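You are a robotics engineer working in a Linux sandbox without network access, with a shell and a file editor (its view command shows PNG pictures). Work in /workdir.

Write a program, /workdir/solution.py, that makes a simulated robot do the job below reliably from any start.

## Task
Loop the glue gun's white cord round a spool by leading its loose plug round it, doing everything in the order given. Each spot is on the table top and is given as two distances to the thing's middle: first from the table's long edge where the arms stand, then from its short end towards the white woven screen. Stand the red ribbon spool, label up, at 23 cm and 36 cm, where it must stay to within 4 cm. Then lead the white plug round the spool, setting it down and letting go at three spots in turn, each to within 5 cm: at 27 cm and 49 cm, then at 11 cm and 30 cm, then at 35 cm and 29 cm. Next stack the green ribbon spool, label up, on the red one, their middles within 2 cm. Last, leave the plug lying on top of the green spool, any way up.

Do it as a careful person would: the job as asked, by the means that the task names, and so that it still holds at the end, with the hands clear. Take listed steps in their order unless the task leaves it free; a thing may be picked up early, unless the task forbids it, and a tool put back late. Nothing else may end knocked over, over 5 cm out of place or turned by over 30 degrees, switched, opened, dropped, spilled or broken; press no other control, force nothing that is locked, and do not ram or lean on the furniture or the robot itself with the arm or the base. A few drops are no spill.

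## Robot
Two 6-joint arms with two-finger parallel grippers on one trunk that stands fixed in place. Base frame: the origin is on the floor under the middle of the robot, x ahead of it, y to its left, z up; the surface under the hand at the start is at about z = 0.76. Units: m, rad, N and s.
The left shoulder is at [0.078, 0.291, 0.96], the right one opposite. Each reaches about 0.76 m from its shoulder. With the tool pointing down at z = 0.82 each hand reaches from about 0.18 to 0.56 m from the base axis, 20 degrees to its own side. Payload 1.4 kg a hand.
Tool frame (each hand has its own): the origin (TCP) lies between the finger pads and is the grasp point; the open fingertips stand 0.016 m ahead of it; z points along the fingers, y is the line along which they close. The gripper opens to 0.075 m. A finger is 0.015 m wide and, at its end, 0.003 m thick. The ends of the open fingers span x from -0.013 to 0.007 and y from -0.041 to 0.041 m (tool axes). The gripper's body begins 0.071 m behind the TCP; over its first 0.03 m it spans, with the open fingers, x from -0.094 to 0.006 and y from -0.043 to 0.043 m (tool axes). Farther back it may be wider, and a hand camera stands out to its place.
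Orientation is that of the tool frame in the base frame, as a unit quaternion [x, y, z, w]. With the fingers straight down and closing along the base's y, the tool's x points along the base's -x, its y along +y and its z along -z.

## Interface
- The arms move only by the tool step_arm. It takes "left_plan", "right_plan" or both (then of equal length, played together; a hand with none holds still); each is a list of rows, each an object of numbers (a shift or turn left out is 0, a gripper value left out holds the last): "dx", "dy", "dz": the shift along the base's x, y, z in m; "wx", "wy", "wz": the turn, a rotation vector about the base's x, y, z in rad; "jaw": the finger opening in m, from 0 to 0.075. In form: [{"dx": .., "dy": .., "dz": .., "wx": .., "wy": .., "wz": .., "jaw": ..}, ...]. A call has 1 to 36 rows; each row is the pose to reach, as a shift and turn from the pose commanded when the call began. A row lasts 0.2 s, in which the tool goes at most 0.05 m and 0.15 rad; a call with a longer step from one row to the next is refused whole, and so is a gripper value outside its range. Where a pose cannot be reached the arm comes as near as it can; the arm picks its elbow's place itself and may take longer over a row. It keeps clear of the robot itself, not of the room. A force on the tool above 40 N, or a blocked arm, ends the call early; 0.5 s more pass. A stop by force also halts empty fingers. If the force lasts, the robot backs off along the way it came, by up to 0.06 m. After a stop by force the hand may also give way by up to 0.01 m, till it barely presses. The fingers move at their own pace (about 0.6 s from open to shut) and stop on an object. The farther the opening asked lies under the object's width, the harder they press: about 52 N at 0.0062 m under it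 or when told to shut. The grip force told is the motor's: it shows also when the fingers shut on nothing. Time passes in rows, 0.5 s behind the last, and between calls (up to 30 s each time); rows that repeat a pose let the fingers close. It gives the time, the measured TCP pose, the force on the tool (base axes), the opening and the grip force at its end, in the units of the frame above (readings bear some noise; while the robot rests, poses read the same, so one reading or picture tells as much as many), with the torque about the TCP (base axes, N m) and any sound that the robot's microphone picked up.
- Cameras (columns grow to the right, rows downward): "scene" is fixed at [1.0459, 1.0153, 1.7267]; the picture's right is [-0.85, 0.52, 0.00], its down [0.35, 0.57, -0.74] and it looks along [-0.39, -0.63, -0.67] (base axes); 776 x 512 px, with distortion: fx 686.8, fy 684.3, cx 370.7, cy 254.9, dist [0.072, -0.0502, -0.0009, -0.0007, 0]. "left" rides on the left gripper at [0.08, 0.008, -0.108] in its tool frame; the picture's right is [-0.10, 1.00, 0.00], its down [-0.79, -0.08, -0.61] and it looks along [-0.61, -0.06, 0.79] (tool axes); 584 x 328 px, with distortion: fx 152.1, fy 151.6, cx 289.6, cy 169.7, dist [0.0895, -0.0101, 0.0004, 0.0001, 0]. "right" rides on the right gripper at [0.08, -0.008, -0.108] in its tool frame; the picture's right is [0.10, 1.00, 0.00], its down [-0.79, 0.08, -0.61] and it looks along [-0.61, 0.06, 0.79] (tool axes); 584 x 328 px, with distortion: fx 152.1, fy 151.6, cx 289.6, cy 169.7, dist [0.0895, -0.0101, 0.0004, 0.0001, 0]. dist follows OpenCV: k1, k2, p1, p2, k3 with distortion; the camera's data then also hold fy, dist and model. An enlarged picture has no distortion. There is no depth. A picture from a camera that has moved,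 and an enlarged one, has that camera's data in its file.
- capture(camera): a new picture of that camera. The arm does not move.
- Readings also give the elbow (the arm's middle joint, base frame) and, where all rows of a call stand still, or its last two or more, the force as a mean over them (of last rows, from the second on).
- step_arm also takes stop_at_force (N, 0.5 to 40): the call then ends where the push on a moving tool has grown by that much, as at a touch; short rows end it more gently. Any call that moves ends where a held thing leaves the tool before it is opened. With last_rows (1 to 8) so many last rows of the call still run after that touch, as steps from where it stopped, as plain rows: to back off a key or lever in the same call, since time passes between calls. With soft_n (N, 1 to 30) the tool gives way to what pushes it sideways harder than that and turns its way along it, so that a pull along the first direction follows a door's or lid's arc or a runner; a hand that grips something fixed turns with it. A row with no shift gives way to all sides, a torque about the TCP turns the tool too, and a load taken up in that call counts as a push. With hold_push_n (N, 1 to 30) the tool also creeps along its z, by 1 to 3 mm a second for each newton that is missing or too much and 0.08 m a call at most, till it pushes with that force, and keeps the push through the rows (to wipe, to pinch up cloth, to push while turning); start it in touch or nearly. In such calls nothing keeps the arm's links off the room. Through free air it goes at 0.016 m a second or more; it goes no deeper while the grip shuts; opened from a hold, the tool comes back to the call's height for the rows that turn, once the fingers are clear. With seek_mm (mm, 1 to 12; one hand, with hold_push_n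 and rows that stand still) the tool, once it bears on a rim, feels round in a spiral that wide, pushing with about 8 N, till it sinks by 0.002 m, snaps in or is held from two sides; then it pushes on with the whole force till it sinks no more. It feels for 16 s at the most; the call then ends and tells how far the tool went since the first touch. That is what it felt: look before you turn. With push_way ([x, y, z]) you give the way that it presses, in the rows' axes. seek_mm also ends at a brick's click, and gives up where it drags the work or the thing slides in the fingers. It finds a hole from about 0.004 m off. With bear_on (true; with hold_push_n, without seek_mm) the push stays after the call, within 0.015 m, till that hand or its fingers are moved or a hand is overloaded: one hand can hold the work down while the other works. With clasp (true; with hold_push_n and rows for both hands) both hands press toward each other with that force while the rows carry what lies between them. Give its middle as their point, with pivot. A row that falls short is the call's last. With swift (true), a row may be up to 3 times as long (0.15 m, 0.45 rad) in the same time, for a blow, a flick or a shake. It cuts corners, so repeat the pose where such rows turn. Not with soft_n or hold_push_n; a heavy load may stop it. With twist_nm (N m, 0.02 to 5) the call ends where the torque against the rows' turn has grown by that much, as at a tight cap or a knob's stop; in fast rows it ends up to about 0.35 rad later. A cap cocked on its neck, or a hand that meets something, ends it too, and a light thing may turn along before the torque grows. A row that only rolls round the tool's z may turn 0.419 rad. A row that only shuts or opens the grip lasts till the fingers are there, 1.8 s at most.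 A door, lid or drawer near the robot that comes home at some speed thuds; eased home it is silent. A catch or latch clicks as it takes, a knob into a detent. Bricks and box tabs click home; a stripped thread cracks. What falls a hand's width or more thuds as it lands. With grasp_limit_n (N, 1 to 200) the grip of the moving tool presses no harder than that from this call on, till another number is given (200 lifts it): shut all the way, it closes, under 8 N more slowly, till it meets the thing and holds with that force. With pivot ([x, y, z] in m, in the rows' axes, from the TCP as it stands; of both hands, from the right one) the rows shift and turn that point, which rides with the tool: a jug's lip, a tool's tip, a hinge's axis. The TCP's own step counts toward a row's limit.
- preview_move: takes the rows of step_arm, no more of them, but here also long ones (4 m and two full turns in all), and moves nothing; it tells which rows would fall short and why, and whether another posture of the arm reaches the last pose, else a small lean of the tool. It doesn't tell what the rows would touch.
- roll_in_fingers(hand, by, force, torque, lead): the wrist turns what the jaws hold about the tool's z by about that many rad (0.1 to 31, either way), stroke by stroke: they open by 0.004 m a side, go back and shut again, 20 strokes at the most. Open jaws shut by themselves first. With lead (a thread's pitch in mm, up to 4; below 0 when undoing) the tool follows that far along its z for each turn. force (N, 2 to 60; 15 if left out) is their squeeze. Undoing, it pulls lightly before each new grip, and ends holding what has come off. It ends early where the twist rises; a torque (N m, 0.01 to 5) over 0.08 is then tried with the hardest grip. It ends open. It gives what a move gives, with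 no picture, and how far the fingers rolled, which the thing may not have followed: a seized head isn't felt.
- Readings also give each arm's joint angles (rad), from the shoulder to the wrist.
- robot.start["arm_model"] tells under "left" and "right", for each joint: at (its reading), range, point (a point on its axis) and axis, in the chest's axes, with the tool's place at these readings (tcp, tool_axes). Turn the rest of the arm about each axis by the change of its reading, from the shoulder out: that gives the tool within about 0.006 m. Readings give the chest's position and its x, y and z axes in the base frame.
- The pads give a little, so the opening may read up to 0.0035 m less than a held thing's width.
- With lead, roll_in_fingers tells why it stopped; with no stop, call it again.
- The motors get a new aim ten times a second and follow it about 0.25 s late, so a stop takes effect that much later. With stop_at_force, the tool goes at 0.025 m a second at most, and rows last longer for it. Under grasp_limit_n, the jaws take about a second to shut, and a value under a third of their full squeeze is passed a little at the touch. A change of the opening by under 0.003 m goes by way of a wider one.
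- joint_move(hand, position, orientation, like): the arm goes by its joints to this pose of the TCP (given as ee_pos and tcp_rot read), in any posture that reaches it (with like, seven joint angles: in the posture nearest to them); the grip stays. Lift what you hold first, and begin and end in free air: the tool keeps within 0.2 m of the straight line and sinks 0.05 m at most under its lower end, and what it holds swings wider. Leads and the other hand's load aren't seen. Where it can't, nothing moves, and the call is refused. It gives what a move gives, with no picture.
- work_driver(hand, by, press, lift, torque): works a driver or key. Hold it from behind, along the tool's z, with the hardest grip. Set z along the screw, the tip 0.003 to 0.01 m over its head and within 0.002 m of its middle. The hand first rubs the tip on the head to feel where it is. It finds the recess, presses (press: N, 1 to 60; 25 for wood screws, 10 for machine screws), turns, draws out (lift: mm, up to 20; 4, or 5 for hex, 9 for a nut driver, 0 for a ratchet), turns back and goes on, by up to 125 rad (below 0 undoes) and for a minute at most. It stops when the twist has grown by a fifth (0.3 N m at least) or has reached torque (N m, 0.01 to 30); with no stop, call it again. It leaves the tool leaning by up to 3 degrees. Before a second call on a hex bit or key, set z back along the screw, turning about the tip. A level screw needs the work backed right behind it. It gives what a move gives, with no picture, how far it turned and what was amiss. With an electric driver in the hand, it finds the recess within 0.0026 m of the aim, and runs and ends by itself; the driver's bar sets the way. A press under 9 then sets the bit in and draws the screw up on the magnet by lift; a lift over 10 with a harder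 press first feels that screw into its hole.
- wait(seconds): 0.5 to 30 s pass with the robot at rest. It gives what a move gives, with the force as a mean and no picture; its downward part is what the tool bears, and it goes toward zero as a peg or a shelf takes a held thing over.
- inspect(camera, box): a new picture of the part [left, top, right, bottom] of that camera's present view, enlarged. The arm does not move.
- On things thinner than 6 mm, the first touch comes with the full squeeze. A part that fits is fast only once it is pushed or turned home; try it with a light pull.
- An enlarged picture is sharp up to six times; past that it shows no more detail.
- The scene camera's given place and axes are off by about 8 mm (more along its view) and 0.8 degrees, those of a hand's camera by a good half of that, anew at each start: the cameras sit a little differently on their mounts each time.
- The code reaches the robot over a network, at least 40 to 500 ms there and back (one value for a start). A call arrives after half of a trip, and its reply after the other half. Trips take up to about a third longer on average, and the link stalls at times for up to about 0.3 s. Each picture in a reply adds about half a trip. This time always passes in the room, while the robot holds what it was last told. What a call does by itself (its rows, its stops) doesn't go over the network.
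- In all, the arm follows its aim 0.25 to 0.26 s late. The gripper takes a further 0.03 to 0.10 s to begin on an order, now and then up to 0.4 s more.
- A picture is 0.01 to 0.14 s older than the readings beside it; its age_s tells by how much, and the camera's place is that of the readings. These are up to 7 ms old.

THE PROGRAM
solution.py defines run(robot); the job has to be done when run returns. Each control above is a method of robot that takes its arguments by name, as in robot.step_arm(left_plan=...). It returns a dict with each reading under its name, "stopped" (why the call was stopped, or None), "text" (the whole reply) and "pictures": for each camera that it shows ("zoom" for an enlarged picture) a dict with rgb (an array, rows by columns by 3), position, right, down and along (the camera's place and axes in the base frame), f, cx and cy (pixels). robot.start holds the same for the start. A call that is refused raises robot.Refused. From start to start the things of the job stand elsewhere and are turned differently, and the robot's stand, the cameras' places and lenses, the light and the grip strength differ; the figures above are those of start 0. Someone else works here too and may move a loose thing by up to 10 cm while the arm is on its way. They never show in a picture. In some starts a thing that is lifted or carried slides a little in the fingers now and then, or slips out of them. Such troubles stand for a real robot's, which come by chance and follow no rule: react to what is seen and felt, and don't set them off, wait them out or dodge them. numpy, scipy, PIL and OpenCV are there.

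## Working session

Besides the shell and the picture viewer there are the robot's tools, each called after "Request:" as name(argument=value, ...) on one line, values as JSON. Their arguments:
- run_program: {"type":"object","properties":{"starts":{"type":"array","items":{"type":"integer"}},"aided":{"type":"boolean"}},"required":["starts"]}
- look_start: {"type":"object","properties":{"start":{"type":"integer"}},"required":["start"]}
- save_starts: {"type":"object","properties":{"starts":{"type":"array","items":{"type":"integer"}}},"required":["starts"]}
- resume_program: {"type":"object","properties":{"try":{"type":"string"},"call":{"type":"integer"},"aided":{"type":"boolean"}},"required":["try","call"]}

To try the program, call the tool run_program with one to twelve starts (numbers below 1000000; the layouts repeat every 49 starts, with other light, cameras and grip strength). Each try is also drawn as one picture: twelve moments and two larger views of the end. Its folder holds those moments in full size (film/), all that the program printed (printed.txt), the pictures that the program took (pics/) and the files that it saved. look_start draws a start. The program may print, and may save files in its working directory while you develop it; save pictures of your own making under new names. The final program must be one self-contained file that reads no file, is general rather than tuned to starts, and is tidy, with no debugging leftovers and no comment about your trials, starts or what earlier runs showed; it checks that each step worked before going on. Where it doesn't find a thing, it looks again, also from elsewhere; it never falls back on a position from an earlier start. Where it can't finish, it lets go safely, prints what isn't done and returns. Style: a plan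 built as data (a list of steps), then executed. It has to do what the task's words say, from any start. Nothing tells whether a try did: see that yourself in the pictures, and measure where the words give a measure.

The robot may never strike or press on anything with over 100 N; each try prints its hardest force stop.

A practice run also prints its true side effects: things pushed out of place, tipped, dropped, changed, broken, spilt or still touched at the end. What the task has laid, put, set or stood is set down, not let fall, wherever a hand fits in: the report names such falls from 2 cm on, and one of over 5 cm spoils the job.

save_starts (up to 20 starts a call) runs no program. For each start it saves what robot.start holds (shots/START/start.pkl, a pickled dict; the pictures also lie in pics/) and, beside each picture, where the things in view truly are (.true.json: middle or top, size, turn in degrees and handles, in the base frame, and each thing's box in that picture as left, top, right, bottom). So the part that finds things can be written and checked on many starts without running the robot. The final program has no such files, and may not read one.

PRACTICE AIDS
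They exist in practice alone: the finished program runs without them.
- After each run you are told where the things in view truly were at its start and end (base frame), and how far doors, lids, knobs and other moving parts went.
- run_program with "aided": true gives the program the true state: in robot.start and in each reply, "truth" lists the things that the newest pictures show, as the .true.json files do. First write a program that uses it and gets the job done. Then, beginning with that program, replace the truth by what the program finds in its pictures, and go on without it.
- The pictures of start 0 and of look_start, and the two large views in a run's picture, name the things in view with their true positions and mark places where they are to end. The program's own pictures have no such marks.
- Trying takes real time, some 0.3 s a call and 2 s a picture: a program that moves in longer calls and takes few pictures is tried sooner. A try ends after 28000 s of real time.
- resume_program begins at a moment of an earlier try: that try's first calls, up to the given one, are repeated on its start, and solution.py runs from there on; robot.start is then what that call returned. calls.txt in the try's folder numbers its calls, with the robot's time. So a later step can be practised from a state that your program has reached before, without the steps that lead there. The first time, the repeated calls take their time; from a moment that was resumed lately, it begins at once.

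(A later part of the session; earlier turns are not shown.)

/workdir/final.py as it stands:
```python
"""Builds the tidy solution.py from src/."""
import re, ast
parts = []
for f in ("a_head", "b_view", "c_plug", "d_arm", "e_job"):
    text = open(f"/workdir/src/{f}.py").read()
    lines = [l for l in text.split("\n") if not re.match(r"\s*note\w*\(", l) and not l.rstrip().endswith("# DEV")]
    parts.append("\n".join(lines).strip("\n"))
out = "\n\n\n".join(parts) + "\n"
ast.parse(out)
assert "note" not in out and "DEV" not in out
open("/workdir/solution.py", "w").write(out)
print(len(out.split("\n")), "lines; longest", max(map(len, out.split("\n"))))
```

```bash
cd /workdir; python3 final.py; cp solution.py solution_v39.py; rm -rf src_v39; cp -r src src_v39; python3 dev/push.py '039_*'; sed -n 1,200p sur/model.py; tail -5 sur/fit3.log; sed -n 1,60p sur/p9.py
```

```text
1417 lines; longest 140
039_5000   L 2 h  63 red0.6 |s1 x1 m0.2 t23              |s2 x1 m1.2 t21              |s3 x1 m1.0 t32              |end x1 red0.6 st0.4 top1.9 z8.6
039_600002 L46 h -82 red1.3 |s1 x1 m1.9 t 5              |s2 x1 m1.1 t 0              |s3 x1 m0.5 t 1              |end x1 red1.4 st0.2 top1.7 z8.6
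039_600007 L 2 h  63 red0.6 |s1 x2 m0.9 t22              |s2 x1 m0.9 t21              |s3 x1 m1.4 t33              |end x1 red0.6 st0.4 top1.0 z8.6
039_700003 L38 h-171 red0.6 |s1 x1 m1.9 t27              |s2 x1 m2.8 t20              |s3 x1 m2.4 t 4              |end x1 red0.6 st0.6 top0.9 z8.6
039_700010 L45 h  67 red1.3 |s1 x1 m0.6 t11              |s2 x1 m1.2 t10              |s3 x1 m0.8 t27              |end x1 red1.3 st0.4 top1.6 z8.2
039_700017 L 3 h -19 red0.9 |s1 x1 m1.7 t10              |s2 x1 m1.3 t 9              |s3 x1 m0.3 t 5              |end x1 red0.9 st0.3 top0.4 z8.4
039_700024 L10 h  12 red1.2 |s1 x1 m2.9 t65              |s2 x1 m2.2 t90              |s3 x1 m1.5 t80              |end x1 red1.2 st0.3 top1.1 z8.8
039_700031 L17 h -20 red0.8 |s1 x2 m1.7 t90              |s2 x1 m2.1 t90              |s3 x1 m1.9 t75              |end x1 red0.8 st0.3 top0.6 z8.4
039_700038 L24 h  39 red0.9 |s1 x1 m1.0 t 6              |s2 x1 m1.1 t 4              |s3 x1 m2.0 t 8              |end x1 red0.9 st0.3 top2.2 z8.3
039_700045 L31 h -19 red1.0 |s1 x1 m0.6 t14              |s2 x1 m1.3 t90              |s3 x1 m1.7 t78              |end x1 red1.6 st0.6 top1.1 z8.3
039_700053 L39 h-108 red1.4 |s1 x1 m2.1 t 0              |s2 x1 m1.7 t 0              |s3 x1 m2.0 t 1              |end x1 red1.9 st0.3 top1.0 z8.5
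039_700061 L47 h -59 red1.2 |s1 x1 m1.0 t16              |s2 x1 m1.2 t14              |s3 x3 m0.6 t46              |end x1 red1.1 st0.0 top0.9 z8.5
"""Own rough model of cord, plug and spools. Frame: red spool's goal is the origin, table top z=0."""
import numpy as np, mujoco, cv2
from scipy.spatial.transform import Rotation as R
from scipy.interpolate import CubicSpline
P0=dict(EI=1.9e-3,w=0.03,mp=0.03,ms=0.016,mu=0.35,muc=0.7,mus=0.5,damp=0.15,seg=0.036,pin=0.0095,length=1.12)
def rest_curve(px,py,yaw,deep):
    c=np.radians(yaw+90); d=np.array([np.cos(c),np.sin(c),0]); P=np.array([px,py,0.03])
    e=P+0.03*d; k=e+0.04*d-[0,0,0.004]
    h=abs((np.degrees(c)+180)%360-180)
    ys=k[1]+0.02*d[1]-0.01
    pts=[e,e+0.02*d,k]
    if h>100:
        s=np.sign(d[1]) or 1
        pts+=[[k[0]+0.012,k[1]+s*0.025*min(1,(180-h)/40),0.008]]
        pts+=[[0.5*(k[0]+0.293)+0.02,k[1]+s*0.035*min(1,(180-h)/40),0.004]]
    elif k[0]<0.2: pts+=[[0.5*(k[0]+0.293),0.5*(k[1]+ys)+0.01*d[1],0.008]]
    ye=min(ys-0.04,-0.17)
    if k[0]<0.27: pts+=[[0.293,ys,0.031]]
    pts+=[[0.39,min(0.5*(ys+ye),-0.135),0.018],[0.475,ye,0.004],[0.515,ye+0.01,-0.06],[0.52,ye+0.06,-0.75*deep],[0.52,-0.02,-deep],[0.515,0.105,-0.62*deep],[0.497,0.165,-0.03],[0.46,0.15,0.01],[0.43,0.11,0.016]]
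    pts=np.array(pts,float); t=np.r_[0,np.cumsum(np.linalg.norm(np.diff(pts,axis=0),axis=1))]
    q=CubicSpline(t,pts)(np.linspace(0,t[-1],600)); return P,q
class Sim:
    def __init__(s,px,py,yaw,red=(0,0),green=(-0.1,-0.2),**kw):
        p=s.p={**P0,**kw}
        for dp in np.arange(0.1,0.4,0.005):
            P,q=rest_curve(px,py,yaw,dp)
            if np.linalg.norm(np.diff(q,axis=0),axis=1).sum()>p['length']: break
        L=np.r_[0,np.cumsum(np.linalg.norm(np.diff(q,axis=0),axis=1))]; s.L=L[-1]
        n=int(round(L[-1]/p['seg'])); q=np.stack([np.interp(np.linspace(0,L[-1],n+1),L,q[:,i]) for i in range(3)],1)[::-1]; l=L[-1]/n
        f=lambda v:' '.join('%.6f'%x for x in v); k=p['EI']/l
        x=''
        for i in range(n):
            x+=f'<body name="c{i}" pos="{f(q[i]-(q[i-1] if i else 0))}"><joint type="ball" stiffness="{k}" damping="{k*p["damp"]}" armature="2e-6"/><geom type="capsule" size="0.0025" fromto="0 0 0 {f(q[i+1]-q[i])}" mass="{p["w"]*l}" priority="2" friction="{p["muc"]}" contype="2" conaffinity="1"/>'
        x+=f'''<body name="plug" pos="{f(P-q[n-1])}" euler="0 0 {yaw}"><geom type="box" size="0.014 0.016 0.010" mass="{p['mp']*0.9}"/>
        <geom type="box" size="0.0015 0.0015 0.0095" pos="{p['pin']} 0 -0.0205" mass="{p['mp']*0.05}"/><geom type="box" size="0.0015 0.0015 0.0095" pos="-{p['pin']} 0 -0.0205" mass="{p['mp']*0.05}"/>
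        <geom type="capsule" size="0.004" fromto="0 0.017 0 0 0.028 0" mass="0.0005" contype="2" conaffinity="1"/></body>'''+'</body>'*n
        sp=lambda nm,c:f'''<body name="{nm}" pos="{c[0]} {c[1]} 0.017"><freejoint/><geom type="cylinder" size="0.031 0.015" mass="{p['ms']*0.8}"/><geom type="cylinder" priority="1" friction="{p['mus']}" size="0.035 0.001" pos="0 0 0.016" mass="{p['ms']*0.1}"/><geom type="cylinder" priority="1" friction="{p['mus']}" size="0.035 0.001" pos="0 0 -0.016" mass="{p['ms']*0.1}"/></body>'''
        xml=f'''<mujoco><option timestep="0.004" integrator="implicitfast" cone="elliptic" impratio="10"><flag multiccd="enable"/></option><default><geom friction="{p['mu']} 0.005 0.0001" solref="0.01 1" solimp="0.95 0.99 0.001"/></default><worldbody>
        <geom type="box" size="0.35 0.8 0.015" pos="0.12 -0.44 -0.015"/><geom type="box" size="0.0125 0.18 0.013" pos="0.293 -0.22 0.013"/>
        <geom type="capsule" size="0.002" fromto="0.345 -0.085 0.002 0.375 -0.06 0.05"/><geom type="capsule" size="0.002" fromto="0.395 -0.098 0.002 0.375 -0.06 0.05"/><geom type="capsule" size="0.002" fromto="0.395 -0.098 0.002 0.345 -0.085 0.002"/>
        <geom type="capsule" size="0.012" fromto="0.365 -0.1 0.045 0.395 0.0 0.13"/><geom type="capsule" size="0.013" fromto="0.39 0 0.1 0.42 0.075 0.02"/>
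        {x}{sp('red',red)}{sp('green',green)}<body name="hand" mocap="true"/><body name="hold" mocap="true"/><body name="finger" mocap="true" pos="0 0 1"><geom type="capsule" size="0.006" fromto="0 0 -0.01 0 0 0.1" contype="0" conaffinity="2" priority="3" friction="0.8"/></body></worldbody>
        <equality><weld body1="hand" body2="plug" active="false" solref="0.01 1" solimp="0.999 0.9999 0.001" relpose="0 0 0 1 0 0 0" torquescale="1"/>{"".join(f'<weld name="w{i}" body1="hand" body2="c{i}" active="false" solref="0.01 1" solimp="0.999 0.9999 0.001" relpose="0 0 0 1 0 0 0" torquescale="1"/>' for i in range(n))}<weld name="hold" body1="hold" body2="red" active="false" relpose="0 0 0 1 0 0 0" solref="0.01 1" torquescale="0.1"/></equality></mujoco>'''
        s.m=mujoco.MjModel.from_xml_string(xml); s.d=mujoco.MjData(s.m); s.n=n; s.frames=[]; s.maxred=0; s.red0=np.array(red); s.run(1.5)
    def run(s,t):
        for _ in range(max(1,int(t/0.04))): mujoco.mj_step(s.m,s.d,10)
        s.maxred=max(s.maxred,np.linalg.norm(s.pos('red')[:2]-s.red0))
    def pos(s,n='plug'): return s.d.body(n).xpos.copy()
    def rot(s,n='plug'): return s.d.body(n).xmat.reshape(3,3).copy()
    def state(s):
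        r=s.rot(); return s.pos(),np.degrees(np.arctan2(-r[0,1],r[1,1])),np.degrees(np.arccos(np.clip(r[2,2],-1,1)))
    def cord(s): return np.array([s.pos(f'c{i}') for i in range(s.n)]+[s.pos()])
    def grab(s): s.d.mocap_pos[0]=s.pos(); s.d.mocap_quat[0]=s.d.body('plug').xquat; s.d.eq_active[0]=1
    def hold(s,on): s.d.mocap_pos[1]=s.pos('red'); s.d.mocap_quat[1]=s.d.body('red').xquat; s.d.eq_active[s.n+1]=on; s.run(0.04 if on else 1.5)
    def move(s,pos,turn=0,rotvec=None,v=0.1):
        p0=s.d.mocap_pos[0].copy(); r0=R.from_quat(s.d.mocap_quat[0],scalar_first=True); rv=np.radians([0,0,turn]) if rotvec is None else np.array(rotvec)
        n=int(max(np.linalg.norm(pos-p0)/v,np.linalg.norm(rv)/0.7)/0.04)+1
        for a in np.linspace(0,1,n+1)[1:]:
            s.d.mocap_pos[0]=p0+a*(pos-p0); s.d.mocap_quat[0]=(R.from_rotvec(a*rv)*r0).as_quat(scalar_first=True); s.run(0.04)
    def grabcord(s,x):
        c=s.cord(); i=int(np.argmin(abs(c[:-1,0]-x)+(c[:-1,2]<-0.002))); s.d.mocap_pos[0]=c[i]; s.d.mocap_quat[0]=s.d.body(f'c{i}').xquat; s.d.eq_active[1+i]=1; return (s.n-i)*s.L/s.n+0.03
    def drop(s): s.run(0.5); s.d.eq_active[:s.n+1]=0; s.run(2.0)
    def sweep(s,pts,v=0.1):
        s.d.mocap_pos[2]=[*pts[0],0]
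        for a,b in zip(pts,pts[1:]):
            a,b=np.array(a),np.array(b)
            for t in np.linspace(0,1,int(np.linalg.norm(b-a)/v/0.008)+2): s.d.mocap_pos[2][:2]=a+t*(b-a); mujoco.mj_step(s.m,s.d,2)
        s.run(0.2)
    def unsweep(s):
        for z in np.linspace(0,0.12,15): s.d.mocap_pos[2][2]=z; s.run(0.04)
        s.d.mocap_pos[2]=[0,0,1]; s.run(0.5)
    def height(s):
        pts=np.array([[x*0.014,y*0.016,z*0.01] for x in(-1,1) for y in(-1,1) for z in(-1,1)]+[[x*0.011,y*0.0015,-0.03] for x in(-1,1) for y in(-1,1)]+[[0,0.03,0]])
        return -(pts@s.rot().T)[:,2].min()
    def release(s,level=0.0):
        s.move(np.r_[s.d.mocap_pos[0][:2],level+s.height()+0.0003]); s.run(1.0); s.d.eq_active[0]=0; s.run(2.5)
    def put(s,n,pos):
        a=s.m.jnt_qposadr[s.m.body(n).jntadr[0]]; s.d.qpos[a:a+7]=[*pos,1,0,0,0]; s.run(1.0)
    def winding(s):
        c=s.cord()[:,:2]-s.pos('red')[:2]; c=c[np.linalg.norm(c,axis=1)>0.036]; a=np.unwrap(np.arctan2(c[:,1],c[:,0])); return np.degrees(a[-1]-a[0])
    def snap(s,tag=''):
        im=np.full((200,230,3),255,np.uint8); T=lambda p:(int(80+p[0]*280),int(75-p[1]*280))
        cv2.rectangle(im,T((-0.23,0.36)),T((0.47,-0.4)),(200,200,200),1); cv2.rectangle(im,T((0.28,-0.04)),T((0.305,-0.4)),(150,150,150),1); cv2.line(im,T((0.37,-0.09)),T((0.42,0.1)),(150,150,150),3)
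        for g in((0.04,-0.13),(-0.12,0.06),(0.12,0.07),): cv2.circle(im,T(g),14,(225,225,225),1)
        cv2.circle(im,T((0,0)),1,(0,0,0),-1); cv2.circle(im,T(s.pos('red')),10,(0,0,220),1); cv2.circle(im,T(s.pos('green')),10,(0,160,0),1)
        c=s.cord()
        for a,b in zip(c,c[1:]):
            z=(a[2]+b[2])/2; cv2.line(im,T(a),T(b),(180,180,180) if z<-0.003 else (0,0,0) if z<0.006 else (255,80,0) if z<0.034 else (200,0,255),2)
        r=s.rot(); P=s.pos(); cv2.circle(im,T(P),4,(0,120,255),-1); cv2.line(im,T(P),T(P-0.04*r[:,2]),(0,0,0),1)
        cv2.putText(im,f'{tag} t{s.state()[2]:.0f} z{P[2]*1000:.0f}',(2,12),0,0.42,(0,0,0),1); s.frames.append(im)
def save(rows,out='/workdir/dev/a.png',scale=1.0):
    n=max(map(len,rows)); im=np.vstack([np.hstack(r+[r[0]*0]*(n-len(r))) for r in rows]); cv2.imwrite(out,cv2.resize(im,None,fx=scale,fy=scale,interpolation=cv2.INTER_AREA))
7.51 [4.89 2.62] {'EI': 0.00165, 'mp': 0.0609, 'mu': 0.301, 'muc': 0.541, 'ms': 0.0177, 'mus': 0.584}
7.85 [5.85 2.  ] {'EI': 0.00206, 'mp': 0.0231, 'mu': 0.219, 'muc': 0.429, 'ms': 0.0196, 'mus': 0.58}
7.11 [4.64 2.47] {'EI': 0.00175, 'mp': 0.0185, 'mu': 0.475, 'muc': 0.447, 'ms': 0.012, 'mus': 0.549}
7.68 [5.45 2.23] {'EI': 0.000617, 'mp': 0.0357, 'mu': 0.286, 'muc': 0.727, 'ms': 0.0155, 'mus': 0.515}
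7.17 [5.1  2.07] {'EI': 0.00269, 'mp': 0.0213, 'mu': 0.576, 'muc': 0.903, 'ms': 0.0224, 'mus': 0.595}
from p7 import *
_run=Sim.run
def run2(s,t):
    _run(s,t)
    if hasattr(s,'ymin'):
        c=s.d.xpos[1:s.n+1]; k=(c[:,2]<0.025)&(c[:,0]<0.22)
        if k.any(): s.ymin=min(s.ymin,c[k,1].min())
Sim.run=run2
V={'a':"[(-0.05,-0.15,0.08,0,0),(-0.2,-0.3,0.25,0,0),(-0.28,-0.5,0.33,0,0),(-0.2,-0.3,0.25,-20,0),(-0.2,-0.1,0.12,-60,0),(-0.2,0.1,0.02,-110,0,1),(-0.13,0.06,0.01,-100,0)]",
'b':"[(-0.05,-0.15,0.08,0,0),(-0.2,-0.3,0.15,0,0),(-0.3,-0.55,0.2,0,0),(-0.2,-0.35,0.15,-20,0),(-0.2,-0.1,0.05,-60,0),(-0.2,0.1,0.01,-110,0,1),(-0.13,0.06,0.01,-100,0)]",
'c':"[(-0.05,-0.15,0.08,0,0),(-0.18,-0.33,0.2,0,0),(-0.18,-0.35,0.35,0,0),(-0.2,-0.3,0.1,-40,0),(-0.2,-0.1,0.03,-80,0),(-0.2,0.1,0.01,-120,0,1),(-0.13,0.06,0.01,-100,0)]",
'd':"[(-0.05,-0.15,0.08,0,0),(-0.2,-0.3,0.15,0,0),(-0.3,-0.55,0.2,0,0),(-0.2,-0.35,0.15,0,0),(-0.2,-0.1,0.05,-20,0),(-0.2,0.1,0.01,-40,0,1),(-0.13,0.06,0.01,-40,0)]"}
def job(a):
    h,k,v=a; s=start(h,KW[k],(0.1,0.33)); s.ymin=0; s.frames=[]
    r=carry(s,eval(V[v])); L=[f'{v} {h:4d} {k}',err(s,S2),f'r{r:.0f} t{s.state()[2]:.0f} red{s.maxred*100:.1f} L{Lfree(s):.2f} y{s.ymin:.2f} |']
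    r=carry(s,[(-0.12,0.12,0.01,-30,0),(0,0.15,0.01,-70,0),(0.09,0.1,0.01,-80,0),(0.093,0.09,0.01,-50,0)]); s.snap(f'{v} h{h}')
    return L+[err(s,S3),f'r{r:.0f} t{s.state()[2]:.0f} red{s.maxred*100:.1f} y{s.ymin:.2f}'],s.frames[-1:]
if __name__=='__main__':
    H=(-110,-55,-20,20,95)
    with Pool(2) as p: r=p.map(job,[(h,k,v) for v in V for k in(0,) for h in H],1)
    for L,_ in r: print(*L)
    save([sum([fr for _,fr in r[i:i+10]],[]) for i in range(0,len(r),10)],scale=0.85)
```

```bash
cd /workdir; for r in runs/031_*; do echo == $r; grep -E "^s[123]|^free|^stacked|^end|pinned|UNFIN|CRASH|^red" $r/log.txt | sed -e 's/  */ /g' | cut -c1-140; done; sed -n 50,80p dev/loop1.py
```

```text
== runs/031_start0
s1.h plug [ 3. -13.3 2.1] -129.0 4 [0.5 0.2 1.7] [ 1.5 26.2 1.7] call 134 t 212.7 gun []
s1 plug [ 3.1 -13. 2. ] -104.0 2 [0.5 0.2 1.7] [ 1.5 26.2 1.7] call 144 t 234.8 gun [(array([39.1, -0.9]), 74.0)]
 pinned [ -5.8 -16.6 17.3]
s2.3 plug [-17.2 -5. 3.2] -169.0 4 [0.5 0.2 1.7] [ 1.5 26.2 1.7] call 185 t 311.4 gun []
s2.h plug [-13.2 5.7 2. ] -174.0 1 [0.5 0.2 1.7] [ 1.5 26.2 1.7] call 196 t 322.9 gun []
s2 plug [-12.9 5.9 2. ] -172.0 9 [0.5 0.2 1.7] [ 1.5 26.2 1.7] call 203 t 335.3 gun []
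s3.4 plug [16.6 14.5 3. ] 58.0 4 [8.9 8.1 1.7] [ 2.7 26.9 1.7] call 235 t 387.7 gun [(array([39.1, -0.9]), 74.0)]
s3.h plug [10.5 8.5 3. ] 80.0 6 [6.1 4.4 1.7] [ 2.7 26.9 1.7] call 245 t 397.7 gun [(array([39.1, -0.9]), 74.0)]
s3 plug [11.8 10.8 1.9] 88.0 26 [4.4 4.2 1.7] [ 2.7 26.9 1.7] call 252 t 412.7 gun []
free plug [11.8 10.8 1.9] 88.0 26 [4.4 4.2 1.7] [ 2.7 26.9 1.7] call 257 t 422.3 gun []
UNFINISHED the green spool was not found
end plug [ 9.7 -3.1 1.8] 114.0 49 [3.6 0.9 1.7] [5.7 8.1 3.5] call 363 t 592.2 gun [(array([39.1, -0.9]), 74.0)]
== runs/031_start1
s1.h plug [ 3.3 -12.6 2.1] 143.0 1 [0.2 0.8 1.7] [ 1.1 26.7 1.7] call 127 t 208.8 gun []
s1 plug [ 3.5 -12.6 2.1] 144.0 6 [0.2 0.8 1.7] [ 1.1 26.7 1.7] call 137 t 228.8 gun [(array([39.1, -0.9]), 74.0)]
 pinned [-1.1 -2.7 7.6]
s2.3 plug [-17. -3.7 2.7] 75.0 6 [0.3 0.9 1.7] [ 1.1 26.7 1.7] call 178 t 311.8 gun [(array([39.1, -0.9]), 74.0)]
s2.h plug [-13.3 6.5 2.1] 70.0 4 [4.3 7.1 1.7] [ 1.1 26.7 1.7] call 189 t 323.7 gun [(array([39.1, -0.9]), 74.0)]
s2 plug [-13. 6.3 2. ] 76.0 3 [4.3 7.1 1.7] [ 1.1 26.7 1.7] call 196 t 338.5 gun [(array([39.1, -0.9]), 74.0)]
UNFINISHED grip
end plug [-13. 6.3 2. ] 76.0 3 [4.3 7.1 1.7] [ 1.1 26.7 1.7] call 262 t 486.8 gun [(array([39.1, -0.9]), 74.0)]
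== runs/031_start10
s1.h plug [ 3.2 -13.4 2.1] -3.0 2 [ 0.6 -0.2 1.7] [ 1.2 27.9 1.7] call 141 t 272.4 gun [(array([39.1, -0.9]), 74.0)]
s1.h plug [ 3. -12.9 1.8] 49.0 65 [ 0.6 -0.2 1.7] [ 1.2 27.9 1.7] call 183 t 345.8 gun [(array([39.1, -0.9]), 74.0)]
s1 plug [ 3.3 -12.8 1.8] 47.0 66 [ 0.6 -0.2 1.7] [ 1.2 27.9 1.7] call 193 t 366.2 gun [(array([39.1, -0.9]), 74.0)]
 pinned [ -5.4 -18.5 18.3]
s2.3 plug [-18.2 -4.4 2.8] -22.0 53 [ 0.6 -0.2 1.7] [ 1.2 27.9 1.7] call 232 t 451.1 gun []
s2.h plug [-13.8 6.4 2. ] -26.0 53 [ 0.7 -0.1 1.7] [ 1.2 27.9 1.7] call 242 t 464.4 gun []
s2 plug [-13.9 5.9 1.8] -5.0 66 [1.7 1.5 1.7] [ 1.2 27.9 1.7] call 249 t 478.7 gun []
s3.4 plug [18.2 12.9 3.8] -107.0 65 [12.9 1.9 1.7] [ 1.2 27.9 1.7] call 281 t 537.4 gun [(array([39.1, -0.9]), 74.0)]
s3.h plug [10.2 9. 1.8] -79.0 65 [13.1 1. 1.7] [ 1.2 27.9 1.7] call 292 t 551.8 gun [(array([39.1, -0.9]), 74.0)]
s3 plug [10.1 8.8 1.7] -1.0 90 [14.1 0.6 1.7] [ 1.2 27.9 1.7] call 299 t 566.8 gun []
free plug [10.1 8.8 1.7] -1.0 90 [14.1 0.6 1.7] [ 1.2 27.9 1.7] call 304 t 577.4 gun []
stacked plug [10.1 8.8 1.7] -1.0 90 [14.1 0.6 1.7] [14.1 0.4 5.1] call 355 t 678.1 gun [(array([39.1, -0.9]), 74.0)]
end.h plug [14.6 -0. 6.6] 39.0 93 [17.9 2.1 1.7] [20.2 2.1 5.1] call 394 t 737.1 gun [(array([39.1, -0.9]), 74.0)]
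end plug [12.4 -1.5 1.6] 23.0 90 [19.3 2.4 1.7] [21.8 2.7 5.1] call 401 t 753.4 gun []
== runs/031_start3
s1.h plug [ 2.3 -12.1 2. ] -34.0 6 [0.5 0.4 1.7] [ 0.9 26.3 1.7] call 122 t 226.4 gun [(array([39.1, -0.9]), 74.0)]
s1 plug [ 2.4 -12.6 2. ] -16.0 9 [0.5 0.4 1.7] [ 0.9 26.3 1.7] call 132 t 249.1 gun [(array([39.1, -0.9]), 74.0)]
 pinned [0.5 0.3 4.7]
s2.3 plug [-16.7 -4.5 2.5] -81.0 9 [0.6 0.5 1.7] [ 0.9 26.3 1.7] call 176 t 342.0 gun [(array([39.1, -0.9]), 74.0)]
s2.h plug [-12.7 5.6 2.1] -87.0 6 [0.6 0.5 1.7] [ 0.9 26.3 1.7] call 186 t 354.7 gun [(array([39.1, -0.9]), 74.0)]
s2 plug [-13.1 5.5 2.1] -81.0 13 [0.7 0.6 1.7] [ 0.9 26.3 1.7] call 193 t 370.1 gun [(array([39.1, -0.9]), 74.0)]
UNFINISHED the plug was not found
end plug [-13.1 5.5 2.1] -81.0 13 [0.9 0.7 1.7] [ 0.9 26.3 1.7] call 398 t 994.2 gun []
== runs/031_start45
s1.h plug [ 3.3 -14. 2. ] 55.0 1 [ 0.6 -0.8 1.7] [ 1.4 27.4 1.7] call 145 t 243.9 gun [(array([39.1, -0.9]), 74.0)]
s1 plug [ 3.7 -13.8 2. ] 58.0 11 [ 0.6 -0.8 1.7] [ 1.4 27.4 1.7] call 155 t 265.7 gun [(array([39.1, -0.9]), 74.0)]
 pinned [ -5.9 -19. 0.9]
s2.3 plug [-17.7 -4.8 3.1] -8.0 12 [ 0.6 -0.8 1.7] [ 1.4 27.4 1.7] call 203 t 352.3 gun []
s2.h plug [-13.5 6.4 2.1] -14.0 11 [1.1 0.9 1.7] [ 1.4 27.4 1.7] call 214 t 364.0 gun []
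s2 plug [-13.5 6.1 2.1] -8.0 9 [1.1 1. 1.7] [ 1.4 27.4 1.7] call 221 t 376.9 gun []
s3.4 plug [18. 12.5 4. ] -118.0 11 [12.8 0.2 1.7] [ 1.4 27.4 1.7] call 251 t 427.2 gun [(array([39.1, -0.9]), 74.0)]
s3.h plug [10.3 8.4 2.1] -91.0 11 [13.1 -2.4 1.7] [ 1.4 27.4 1.7] call 263 t 439.7 gun [(array([39.1, -0.9]), 74.0)]
s3 plug [ 9.2 10.7 1.9] -23.0 57 [16.3 -2.3 1.7] [ 1.4 27.4 1.7] call 270 t 454.8 gun []
free plug [ 9.2 10.7 1.9] -23.0 57 [16.3 -2.3 1.7] [ 1.4 27.4 1.7] call 275 t 464.0 gun []
stacked plug [ 9.2 10.7 1.9] -23.0 57 [16.5 -2.4 1.7] [16.8 -2.6 5.1] call 354 t 589.3 gun [(array([39.1, -0.9]), 74.0)]
end.h plug [16.8 -1.9 6.8] -13.0 58 [16.5 -2.4 1.7] [25.2 -4.1 3.5] call 392 t 636.5 gun [(array([39.1, -0.9]), 74.0)]
end plug [16.8 -2.8 5.3] 37.0 56 [16.5 -2.4 1.7] [25.3 -3.2 3.5] call 399 t 649.2 gun []
    f=[t for t in robot.start.get('truth',[]) if t['name']=='craft table far end'][0]['top']; _O[0]=np.array([f[0]-0.35+0.23,f[1]+0.22-0.36,TABLE_Z])
    note('origin',_O[0]); j.corner=np.array([f[0]-0.35,f[1]+0.22,TABLE_Z]); j.table_axes=np.array([[1.0,0,0],[0,-1.0,0]])
    try:
        for tag,(name,step,details) in list(zip('table find hand match aside red s1'.split(),PLAN))[1:]:
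            _O[1]=tag; note('STEP',name,'call',robot.n); step(j,**details)
        snap(j,'s1'); note('STEP script',robot.n)
        link,j.link=j.link,None
        for h in j.hands: h.link=None
        _pickle.dump(dict(o=_O[0],job={k:v for k,v in j.__dict__.items() if k not in('hands','plug','plug_seen_by','failed_grasps')},plug=tuple(j.plug),n=robot.n,start=robot.start,
            hands=[dict(bias=h.bias,aim=h.aim,shifts=h.shifts) for h in j.hands]),open('state.pkl','wb'))
        j.link=link
        for h in j.hands: h.link=link
        script(j); note('RESULT done')
    except Unfinished as e: note('UNFINISHED',e); snap(j,'end')
    except Exception: note('CRASH',_tb.format_exc()); print('CRASH')
    finally: _pickle.dump(_DATA,open('data.pkl','wb'))
```

```bash
cd /workdir; python3 final.py; cmp solution.py solution_v39.py && echo same; wc -l solution.py; ls runs | tail -5
```

```text
1417 lines; longest 140
same
1416 solution.py
039_start700031
039_start700038
039_start700045
039_start700053
039_start700061
```

```bash
cd /workdir; sed -n 1,420p solution.py
```

```text
"""Lead the glue gun's plug round the red spool, stack the green spool on that and lay the plug on top."""
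import re
from collections import namedtuple

import cv2
import numpy as np
from scipy import ndimage
from scipy.spatial.transform import Rotation

UP = np.array([0.0, 0.0, 1.0])
FLAT = np.array([1.0, 1.0, 0.0])
TABLE_Z = 0.76
TRAVEL_Z = 0.895  # the hand's lowest point stays above this between places
PLINTH_X, PLINTH_Z = 0.152, 0.845  # the front and the top of the robot's own plinth

# Sizes of the things, in metres.
SPOOL_RADIUS, RIBBON_RADIUS, LABEL_RADIUS, SPOOL_HEIGHT = 0.035, 0.031, 0.028, 0.034
OTHER_COLOUR = {"red": "green", "green": "red"}

# The hand, in its tool frame.
OPEN = 0.075
FINGERTIP = np.array([0.007, 0.0, 0.016])


def unit(v):
    return v / np.linalg.norm(v, axis=-1, keepdims=True)


def gap(a, b):
    """Distance between places, seen from above."""
    return np.linalg.norm((np.asarray(a) - b)[..., :2], axis=-1)


def gap_to_way(point, start, end):
    """Distance from a place to a straight way, seen from above."""
    return gap(np.linspace(start, end, 40), point).min()


def angle_between(a, b):
    return Rotation.from_matrix(a @ b.T).magnitude()


def grid(*values):
    """All combinations of the values, as one flat array for each."""
    return [part.ravel() for part in np.meshgrid(*values)]


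def at_height(point, z):
    return np.array([point[0], point[1], z])


def wrap(angle):
    return (angle + np.pi) % (2 * np.pi) - np.pi


def heading(v):
    return np.arctan2(v[..., 1], v[..., 0])


def turn_z(angle):
    return Rotation.from_rotvec(np.outer(angle, UP)).as_matrix().reshape(np.shape(angle) + (3, 3))


# ---------------------------------------------------------------- seeing

class View:
    """A picture together with the geometry of the camera that took it."""

    def __init__(self, picture, shift=0.0):
        self.rgb = picture["rgb"].astype(np.float32)
        self.position = np.array(picture["position"]) + shift
        self.axes = np.array([picture["right"], picture["down"], picture["along"]])
        self.focal = np.array([picture["f"], picture.get("fy", picture["f"])])
        self.centre = np.array([picture["cx"], picture["cy"]])
        self.dist = np.array(picture.get("dist", np.zeros(5)), float)
        self.size = np.array(self.rgb.shape[1::-1])
        self.clear = np.ones(self.rgb.shape[:2], np.uint8)

    def hide(self, solids):
        """Mark what lies behind these convex solids as not shown."""
        for corners in solids:
            cv2.fillConvexPoly(self.clear, cv2.convexHull(self.project(corners).round().astype(np.int32)), 0)

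    def project(self, points):
        """Pixels of points in the base frame."""
        local = (points - self.position) @ self.axes.T
        x, y = np.moveaxis(local[..., :2] / np.maximum(local[..., 2:], 1e-4), -1, 0)
        field = np.sum((np.maximum(abs(self.centre), abs(self.size - self.centre)) / self.focal) ** 2)
        r2 = np.minimum(x * x + y * y, min(field, 4.5))
        k1, k2, _, _, k3 = self.dist
        scale = 1 + r2 * (k1 + r2 * (k2 + r2 * k3))
        return np.clip(np.stack([x * scale, y * scale], -1) * self.focal + self.centre, -2e4, 2e4)

    def rays(self, pixels):
        flat = (np.reshape(pixels, (-1, 1, 2)) - self.centre) / self.focal
        flat = cv2.undistortPoints(flat, np.eye(3), self.dist)[:, 0]
        return unit(np.c_[flat, np.ones(len(flat))] @ self.axes).reshape(np.shape(pixels)[:-1] + (3,))

    def nearest(self, point, guess, doubt, depth_doubt=np.inf):
        """The place on the line of sight through a point that best suits a guess (doubt by axis) and the point's depth."""
        sight = point - self.position
        weights, own = sight / doubt ** 2, sight @ sight / depth_doubt ** 2
        return self.position + sight * ((guess - self.position) @ weights + own) / (sight @ weights + own)

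    def sample(self, points):
        """The picture resampled at a grid of points, and which of them it shows."""
        pixels = self.project(points).astype(np.float32)
        shown = cv2.remap(self.clear, pixels, None, cv2.INTER_NEAREST) > 0
        return cv2.remap(self.rgb, pixels, None, cv2.INTER_LINEAR, borderMode=cv2.BORDER_REPLICATE), shown

    def from_above(self, centre, half, step):
        """The level of centre seen from above, rows along x and columns along y: picture, shown, points."""
        x, y = (np.arange(-round(h / step), round(h / step) + 1) * step for h in np.broadcast_to(half, 2))
        points = centre + np.stack(np.meshgrid(x, y, [0.0], indexing="ij"), -1)[:, :, 0]
        return (*self.sample(points), points)


def blur(image, sigma):
    return cv2.GaussianBlur(image.astype(np.float32), (0, 0), sigma)


def correlate(image, kernel):
    return cv2.filter2D(image.astype(np.float32), -1, kernel.astype(np.float32), borderType=cv2.BORDER_CONSTANT)


def table_colour(view):
    """The colour of the bare table top in this picture."""
    rgb, shown, _ = view.from_above(np.array([0.45, 0.0, TABLE_Z]), (0.2, 0.3), 0.005)
    pixels = rgb[shown] if shown.sum() > 50 else view.rgb.reshape(-1, 3)
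    light = pixels.sum(1)
    return np.median(pixels[light >= np.percentile(light, 40)], axis=0)


def find_edge(points, weight, inward, spread=0.2):
    """The straight line through the most edge points, as (point on it, inward normal), or None."""
    best = (0.0, None, None)
    for angle in np.arange(-spread, spread, 0.003):
        normal = turn_z(angle) @ inward
        offsets = points @ normal
        votes, bins = np.histogram(offsets, np.arange(-1.5, 1.5, 0.002), weights=weight)
        votes = ndimage.uniform_filter1d(votes, 3) * 3
        if votes.max() > best[0]:
            best = (votes.max(), normal, bins[votes.argmax()] + 0.001)
    support, normal, offset = best
    if support < 0.08:
        return None
    on_line = points[abs(points @ normal - offset) < 0.004]
    middle = on_line.mean(0)
    across = np.r_[np.linalg.svd((on_line - middle)[:, :2], full_matrices=False)[2][1], 0.0]
    return middle, across * np.sign(across @ inward), support


def table_edge(view, inward, centre, half):
    """The table top's edge that faces the given way, within half of centre."""
    step = 0.002
    rgb, shown, points = view.from_above(at_height(centre, TABLE_Z), half, step)
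    tone = np.log(blur(rgb, 1.0) + 8) - np.log(table_colour(view) + 8)
    light = tone.mean(2)
    like_table = shown & (light > -0.75) & (np.ptp(tone, axis=2) < 0.22)
    axis, sign = int(abs(inward[1])), int(inward.sum())
    rise = sign * np.gradient(light, axis=axis)
    inside = np.roll(ndimage.uniform_filter1d(like_table * 1.0, 13, axis), -9 * sign, axis)
    outside = np.roll(ndimage.uniform_filter1d(light, 9, axis), 6 * sign, axis)
    crest = (rise > 0.035) & (rise >= ndimage.maximum_filter1d(rise, 5, axis))
    crest &= (inside > 0.9) & (outside < np.roll(light, -4 * sign, axis) - 0.2)
    crest &= ndimage.binary_erosion(shown, iterations=5)
    return find_edge(points[crest], np.full(crest.sum(), step), inward)


def colour_share(rgb, white, colour):
    """How red or green each pixel is, from 0 to 1."""
    r, g, b = np.moveaxis(rgb / white, -1, 0)
    if colour == "red":
        return np.clip(((r - np.maximum(g, b)) / (r + 0.1) - 0.12) / 0.2, 0, 1)
    return np.clip(((g - np.maximum(r, b - 0.03)) / (g + 0.1) - 0.04) / 0.1, 0, 1)


def ring(inner, outer):
    """An averaging kernel over a ring, radii in pixels."""
    n = int(outer) + 2
    radius = np.hypot(*np.mgrid[-n:n + 1, -n:n + 1])
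    kernel = np.clip(radius - inner + 0.5, 0, 1) * np.clip(outer - radius + 0.5, 0, 1)
    return kernel / kernel.sum()


def ring_angles(kernel):
    """The direction of each pixel of a kernel from its middle."""
    n = len(kernel) // 2
    return np.arctan2(*np.mgrid[-n:n + 1, -n:n + 1][::-1])


def spot_spool(view, colour, centre, half):
    """Rough middle of the top of the spool of this colour within half of centre, or None."""
    step = 0.003
    rgb, shown, points = view.from_above(centre, half, step)
    share = colour_share(rgb, table_colour(view), colour) * shown
    score = correlate(share, ring(-1, 0.028 / step)) - 2 * correlate(share, ring(0.075 / step, 0.09 / step))
    best = np.unravel_index(score.argmax(), score.shape)
    return points[best] if score[best] > 0.1 else None


def edge_tensor(rgb, sigma, floor):
    """Strength of edges (0 to 1) times cos and sin of twice their normal's angle."""
    tone = np.log(blur(rgb, sigma) + 10)
    tone = np.dstack([tone.mean(2), 2 * (tone[..., 2] - tone[..., 0])])
    a, b = np.gradient(tone, axis=(0, 1))
    aa, bb, ab = (a * a).sum(2), (b * b).sum(2), (a * b).sum(2)
    norm = aa + bb + floor ** 2
    return (aa - bb) / norm, 2 * ab / norm


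def ribbon_band(eye, scale, step):
    """An averaging kernel over the ribbon that shows beside a spool's top, given the eye's place from that top."""
    drop, rim = 0.028 / (0.028 + eye[2] / scale), SPOOL_RADIUS * scale / step
    shift = eye[:2] * drop / step
    n = int(rim + min(abs(shift).max(), rim))
    x, y = np.mgrid[-n:n + 1, -n:n + 1]
    band = (np.hypot(x - shift[0], y - shift[1]) < RIBBON_RADIUS * scale * (1 - drop) / step - 2) & (np.hypot(x, y) > rim + 2)
    return band / max(band.sum(), 0.5 * rim ** 2)


def measure_spool(view, colour, guess):
    """Middle of a spool's top from its label, rim and ribbon, whose size gives the distance; None if they don't show."""
    step, white = 0.0007, table_colour(view)
    rgb, shown, points = view.from_above(guess, 0.075, step)
    cos2, sin2 = (part * shown for part in edge_tensor(rgb, 1.2, 0.02))
    share = (colour_share(rgb, white, colour) - 2 * colour_share(rgb, white, OTHER_COLOUR[colour])) * shown
    unlike_rim = abs(share) + np.clip((0.45 - (rgb / white).mean(2)) / 0.2, 0, 1) * shown
    best, top = 0.56, None
    for scale in np.arange(0.76, 1.28, 0.012):
        label, rim = LABEL_RADIUS * scale / step, SPOOL_RADIUS * scale / step
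        score = 0.3 * correlate(share, ring(label - 5, label - 2)) - 0.5 * correlate(unlike_rim, ring(label + 2, rim - 2))
        for radius, weight in ((label, 0.6), (rim, 0.4)):
            kernel = ring(radius - 0.7, radius + 0.7)
            angle = 2 * ring_angles(kernel)
            score += weight * (correlate(cos2, kernel * np.cos(angle)) + correlate(sin2, kernel * np.sin(angle)))
        score /= np.maximum(correlate(shown, ring(label, rim)), 0.65)
        score += 0.3 * correlate(share, ribbon_band(view.position - guess, scale, step))
        if score.max() > best:
            middle = points[np.unravel_index(score.argmax(), score.shape)]
            best, top = score.max(), view.position + (middle - view.position) / scale
    return top


def label_hidden(view, colour, top):
    """The share of a spool's label that something broader than its print, or than a cord, hides."""
    rgb, shown, points = view.from_above(top, 0.04, 0.001)
    label = shown & (gap(points, top) < LABEL_RADIUS - 0.002)
    other = ndimage.binary_opening(colour_share(rgb, table_colour(view), colour) < 0.3, ring(-1, 5) > 0)
    return (other & label).sum() / max(label.sum(), 1000)


def measure_foot(view, colour, guess):
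    """Middle of a spool's foot on the level of guess, from the near lower edge of its ribbon; None if that is hidden."""
    step = 0.001
    rgb, shown, points = view.from_above(guess, 0.08, step)
    share, score = colour_share(rgb, table_colour(view), colour) * shown, 0.0
    for inner, outer, weight in ((-0.003, 0.0, 1), (0.0, 0.003, -1), (0.003, 0.03, -2)):
        kernel = ring((RIBBON_RADIUS + inner) / step, (RIBBON_RADIUS + outer) / step)
        kernel *= np.cos(ring_angles(kernel) - heading(view.position - guess)) > 0.4
        score = score + weight * correlate(share, kernel / kernel.sum())
    best = np.unravel_index(score.argmax(), score.shape)
    return points[best] if score[best] > 0.25 else None


def camera_shift(view, pos, rot, opening):
    """How far a hand camera truly sits from its stated place (tool axes), judged by the fingertips; or None."""
    step, n = 0.00025, 28
    middle = pos + rot @ FINGERTIP
    sight = unit(middle - view.position)
    across = unit(rot[:, 1] - sight * (sight @ rot[:, 1]))
    back = np.cross(across, sight) * -np.sign(np.cross(across, sight) @ rot[:, 0])
    rows, cols = np.mgrid[-n:n + 1, -n:n + 1] * step
    tips, strengths = [], []
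    for side in (-1, 1):
        nominal = middle + side * rot[:, 1] * (opening / 2 + 0.001)
        a, b = np.mgrid[-90:91, -90:91] * step
        points = nominal + a[..., None] * back + side * b[..., None] * across
        light = np.log(blur(view.sample(points)[0].mean(2), 1.0) + 10)
        inside = (rows > 0) & (cols > -0.0009 - 0.1 * rows) & (cols < 0.0011 + 0.62 * rows)
        outside = ndimage.binary_dilation(inside, iterations=7) & ~inside
        score = correlate(light, outside / outside.sum() - inside / inside.sum())[n:-n, n:-n]
        best = np.unravel_index(score.argmax(), score.shape)
        tips.append(points[n:-n, n:-n][best])
        strengths.append(score[best])
    apart = tips[1] - tips[0]
    scale = (opening + 0.002) / np.linalg.norm(apart)
    if min(strengths) < 0.5 or abs(scale - 1) > 0.17 or abs(unit(apart) @ back) > 0.04:
        return None
    return rot.T @ (middle - view.position - scale * (np.mean(tips, 0) - view.position))


# The plug's own axes: x across its pins, y along its cord, z from the pins to its back. Origin: its body's middle.
PLUG_HALF, PLUG_ROUND = np.array([0.015, 0.017, 0.011]), 0.006
PIN_PLACE, PIN_RADIUS, PIN_LENGTH = 0.0095, 0.002, 0.019
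SLEEVE_RADIUS, SLEEVE_LENGTH, CORD_RADIUS = 0.0042, 0.0155, 0.0019
Plug = namedtuple("Plug", "score centre rot")
PLUG_FAINT, PLUG_SURE = 0.12, 0.24  # the least scores of a plug in one picture and, as a mean, in two
PLUG_CLEAR = 0.32  # a score that is worth another look from near by, if the other side shows nothing

# What a part's outline gains from an edge along it (two layers), pays for its length and gains from a whiter inside.
BODY_WEIGHTS, LEAD_WEIGHTS, PIN_WEIGHTS = np.float32([(1, 1, cost, white, white) for cost, white in
                                                      ((0.48, 0.28), (0.7, 0.68), (0.42, 0.0))])


def plug_rods():
    """The plug as short round rods: middle, direction, radius, length, the two faces they join and weights."""
    rods = []

    def add(a, b, radius, count, weights, faces=np.zeros((2, 3))):
        a, b = np.array(a), np.array(b)
        for part in (np.arange(count) + 0.5) / count:
            for side in (-1, 1):
                rods.append((a + part * (b - a), side * unit(b - a), radius, np.linalg.norm(b - a) / count, faces, weights))

    core = PLUG_HALF - PLUG_ROUND
    for i in range(3):
        along, u, v = np.roll(np.eye(3), -i, axis=0)
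        for faces in np.array([(u, v), (u, -v), (-u, v), (-u, -v)]):
            add((faces.sum(0) - 1.2 * along) * core, (faces.sum(0) + 1.2 * along) * core, PLUG_ROUND, 4, BODY_WEIGHTS, faces)
    root, end = PLUG_HALF[1], PLUG_HALF[1] + SLEEVE_LENGTH
    add((0, root, 0), (0, end, 0), SLEEVE_RADIUS, 3, LEAD_WEIGHTS)
    add((0, end, 0), (0, end + 0.01, 0), CORD_RADIUS, 2, LEAD_WEIGHTS)
    for x in (-PIN_PLACE, PIN_PLACE):
        add((x, 0, -PLUG_HALF[2]), (x, 0, -PLUG_HALF[2] - PIN_LENGTH), PIN_RADIUS, 4, PIN_WEIGHTS)
    return [np.array(part, np.float32) for part in zip(*rods)]


def plug_marks():
    """Points on the body's bare faces and on its rounded creases: place, direction (none on a face), faces."""
    middle, way, radius, _, faces, _ = (part[::4] for part in RODS)
    marks = [(m + r * unit(f.sum(0)), w, f) for m, w, r, f in zip(middle, way, radius, faces) if f.any()]
    for face in np.array([(1, 0, 0), (-1, 0, 0), (0, -1, 0), (0, 0, 1)]):
        for a, b in np.mgrid[-1:2, -1:2].reshape(2, -1).T:
            inside = 0.8 * (a * np.roll(face, 1) + b * np.roll(face, 2)) * (PLUG_HALF - PLUG_ROUND)
            marks.append((face * PLUG_HALF + inside, np.zeros(3), (face, face)))
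    return [np.array(part, np.float32) for part in zip(*marks)]


RODS = plug_rods()
MARKS = plug_marks()


def plug_extent(rot, way):
    """How far plugs so turned reach from their middle in a direction."""
    return (RODS[2] + (way @ rot) @ RODS[0].T).max(-1)


def plug_outline(centre, rot, eye):
    """The outline that plugs at these poses show to the eye: points, directions and visible lengths."""
    middle, way, radius, length, faces, _ = RODS
    rot = rot.astype(np.float32)
    sight = unit((eye - centre).astype(np.float32)[:, None] @ rot - middle)
    normal = np.cross(way, sight)
    lengths = length * np.linalg.norm(normal, axis=-1)
    normal = unit(normal + 1e-9)
    points = middle + radius[:, None] * normal
    lengths *= ((normal * faces[:, 0]).sum(-1) >= 0) & ((normal * faces[:, 1]).sum(-1) >= 0)
    slabs = (np.float32([-1, 1])[:, None, None, None] * np.float32(PLUG_HALF - 0.002) - points) / (sight + 1e-9)
    behind = (slabs.min(0).max(-1) < slabs.max(0).min(-1)) & (slabs.max(0).min(-1) > 0) & ~faces.any((1, 2))
    back = np.swapaxes(rot, 1, 2)
    return centre[:, None] + points @ back, way @ back, lengths * ~behind


class EdgeMap:
    """The sharp edges and the shading of a view, on a plane through a point and square to the line of sight."""

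    STEP = 0.0006

    def __init__(self, view, centre, half):
        self.eye, self.half = view.position, round(half / self.STEP)
        sight = unit(centre - self.eye)
        across = unit(np.cross(view.axes[1], sight))
        self.axes = np.array([across, np.cross(sight, across), sight])
        self.focal = np.linalg.norm(centre - self.eye) / self.STEP
        rows, cols = np.mgrid[-self.half:self.half + 1, -self.half:self.half + 1] * self.STEP
        self.points = centre + cols[..., None] * self.axes[0] + rows[..., None] * self.axes[1]
        rgb, shown = view.sample(self.points)
        r, g, b = np.moveaxis(np.log(rgb + 10), 2, 0)
        green = np.maximum(g - (r + b) / 2 - np.percentile(g - (r + b) / 2, 30) - 0.08, 0)
        tone = np.dstack([(r + g + b) / 3, b - r - 2 * green])
        fine, middle, coarse = (np.array(np.gradient(blur(tone, sigma), axis=(0, 1))) for sigma in (0.9, 2.0, 4.0))
        b, a = fine * np.clip(1 - (fine * coarse).sum(0) / ((fine * fine).sum(0) + 1e-9), 0, 1)
        aa, bb, ab = (a * a).sum(2), (b * b).sum(2), (a * b).sum(2)
        noise = max(2.5 * np.sqrt(np.median((aa + bb)[shown])), 0.003) if shown.any() else 1.0
        norm = np.maximum(aa + bb, 0.8 * ndimage.maximum_filter(aa + bb, 3)) + noise ** 2
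        b, a = middle[..., 1] / np.sqrt((middle[..., 1] ** 2).sum(0) + 0.008 ** 2)
        layers = [(aa - bb) / norm, 2 * ab / norm, np.ones_like(norm), a, b]
        self.sharp = blur(np.where(shown[..., None], np.dstack(layers), [0, 0, 0.8, 0, 0]), 0.55)
        self.soft = blur(self.sharp, 1.5) * np.float32([1.4, 1.4, 1, 1.2, 1.2])
        b, a = middle[..., 0]
        norm = a * a + b * b + 0.007 ** 2
        self.shade = np.dstack([(a * a - b * b) / norm, 2 * a * b / norm, 0.5 - (a * a + b * b) / norm])
        self.shade = (self.shade * shown[..., None]).astype(np.float32)

    def pixels(self, points):
        local = (points - self.eye) @ self.axes.T
        return (local[..., :2] / local[..., 2:] * self.focal + self.half).astype(np.float32)

    def lines(self, points, ways):
        """Pixels of short lines, and their directions in the map."""
        pixels = self.pixels(points)
        return pixels, heading(self.pixels(points + 0.002 * ways) - pixels)

    @staticmethod
    def factors(angle):
        """What turns the map's layers into the evidence for an outline with this direction."""
        return np.stack([-np.cos(2 * angle), -np.sin(2 * angle), -np.ones_like(angle), np.sin(angle), -np.cos(angle)], -1)

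    def outline(self, centre, rot):
        """Pixels along the outlines of plugs at these poses, with their directions and their weights."""
        points, ways, lengths = plug_outline(centre, rot, self.eye)
        kept = np.argsort(-lengths, axis=1)[:, :56]
        poses = np.arange(len(kept))[:, None]
        return (*self.lines(points[poses, kept], ways[poses, kept]), lengths[poses, kept, None] / 0.1 * RODS[5][kept])

    def match(self, centre, rot, soft=False):
        """How well the edges and the shading agree with plugs at these poses."""
        pixels, angle, weights = self.outline(centre, rot)
        found = cv2.remap(self.soft if soft else self.sharp, pixels, None, cv2.INTER_LINEAR)
```

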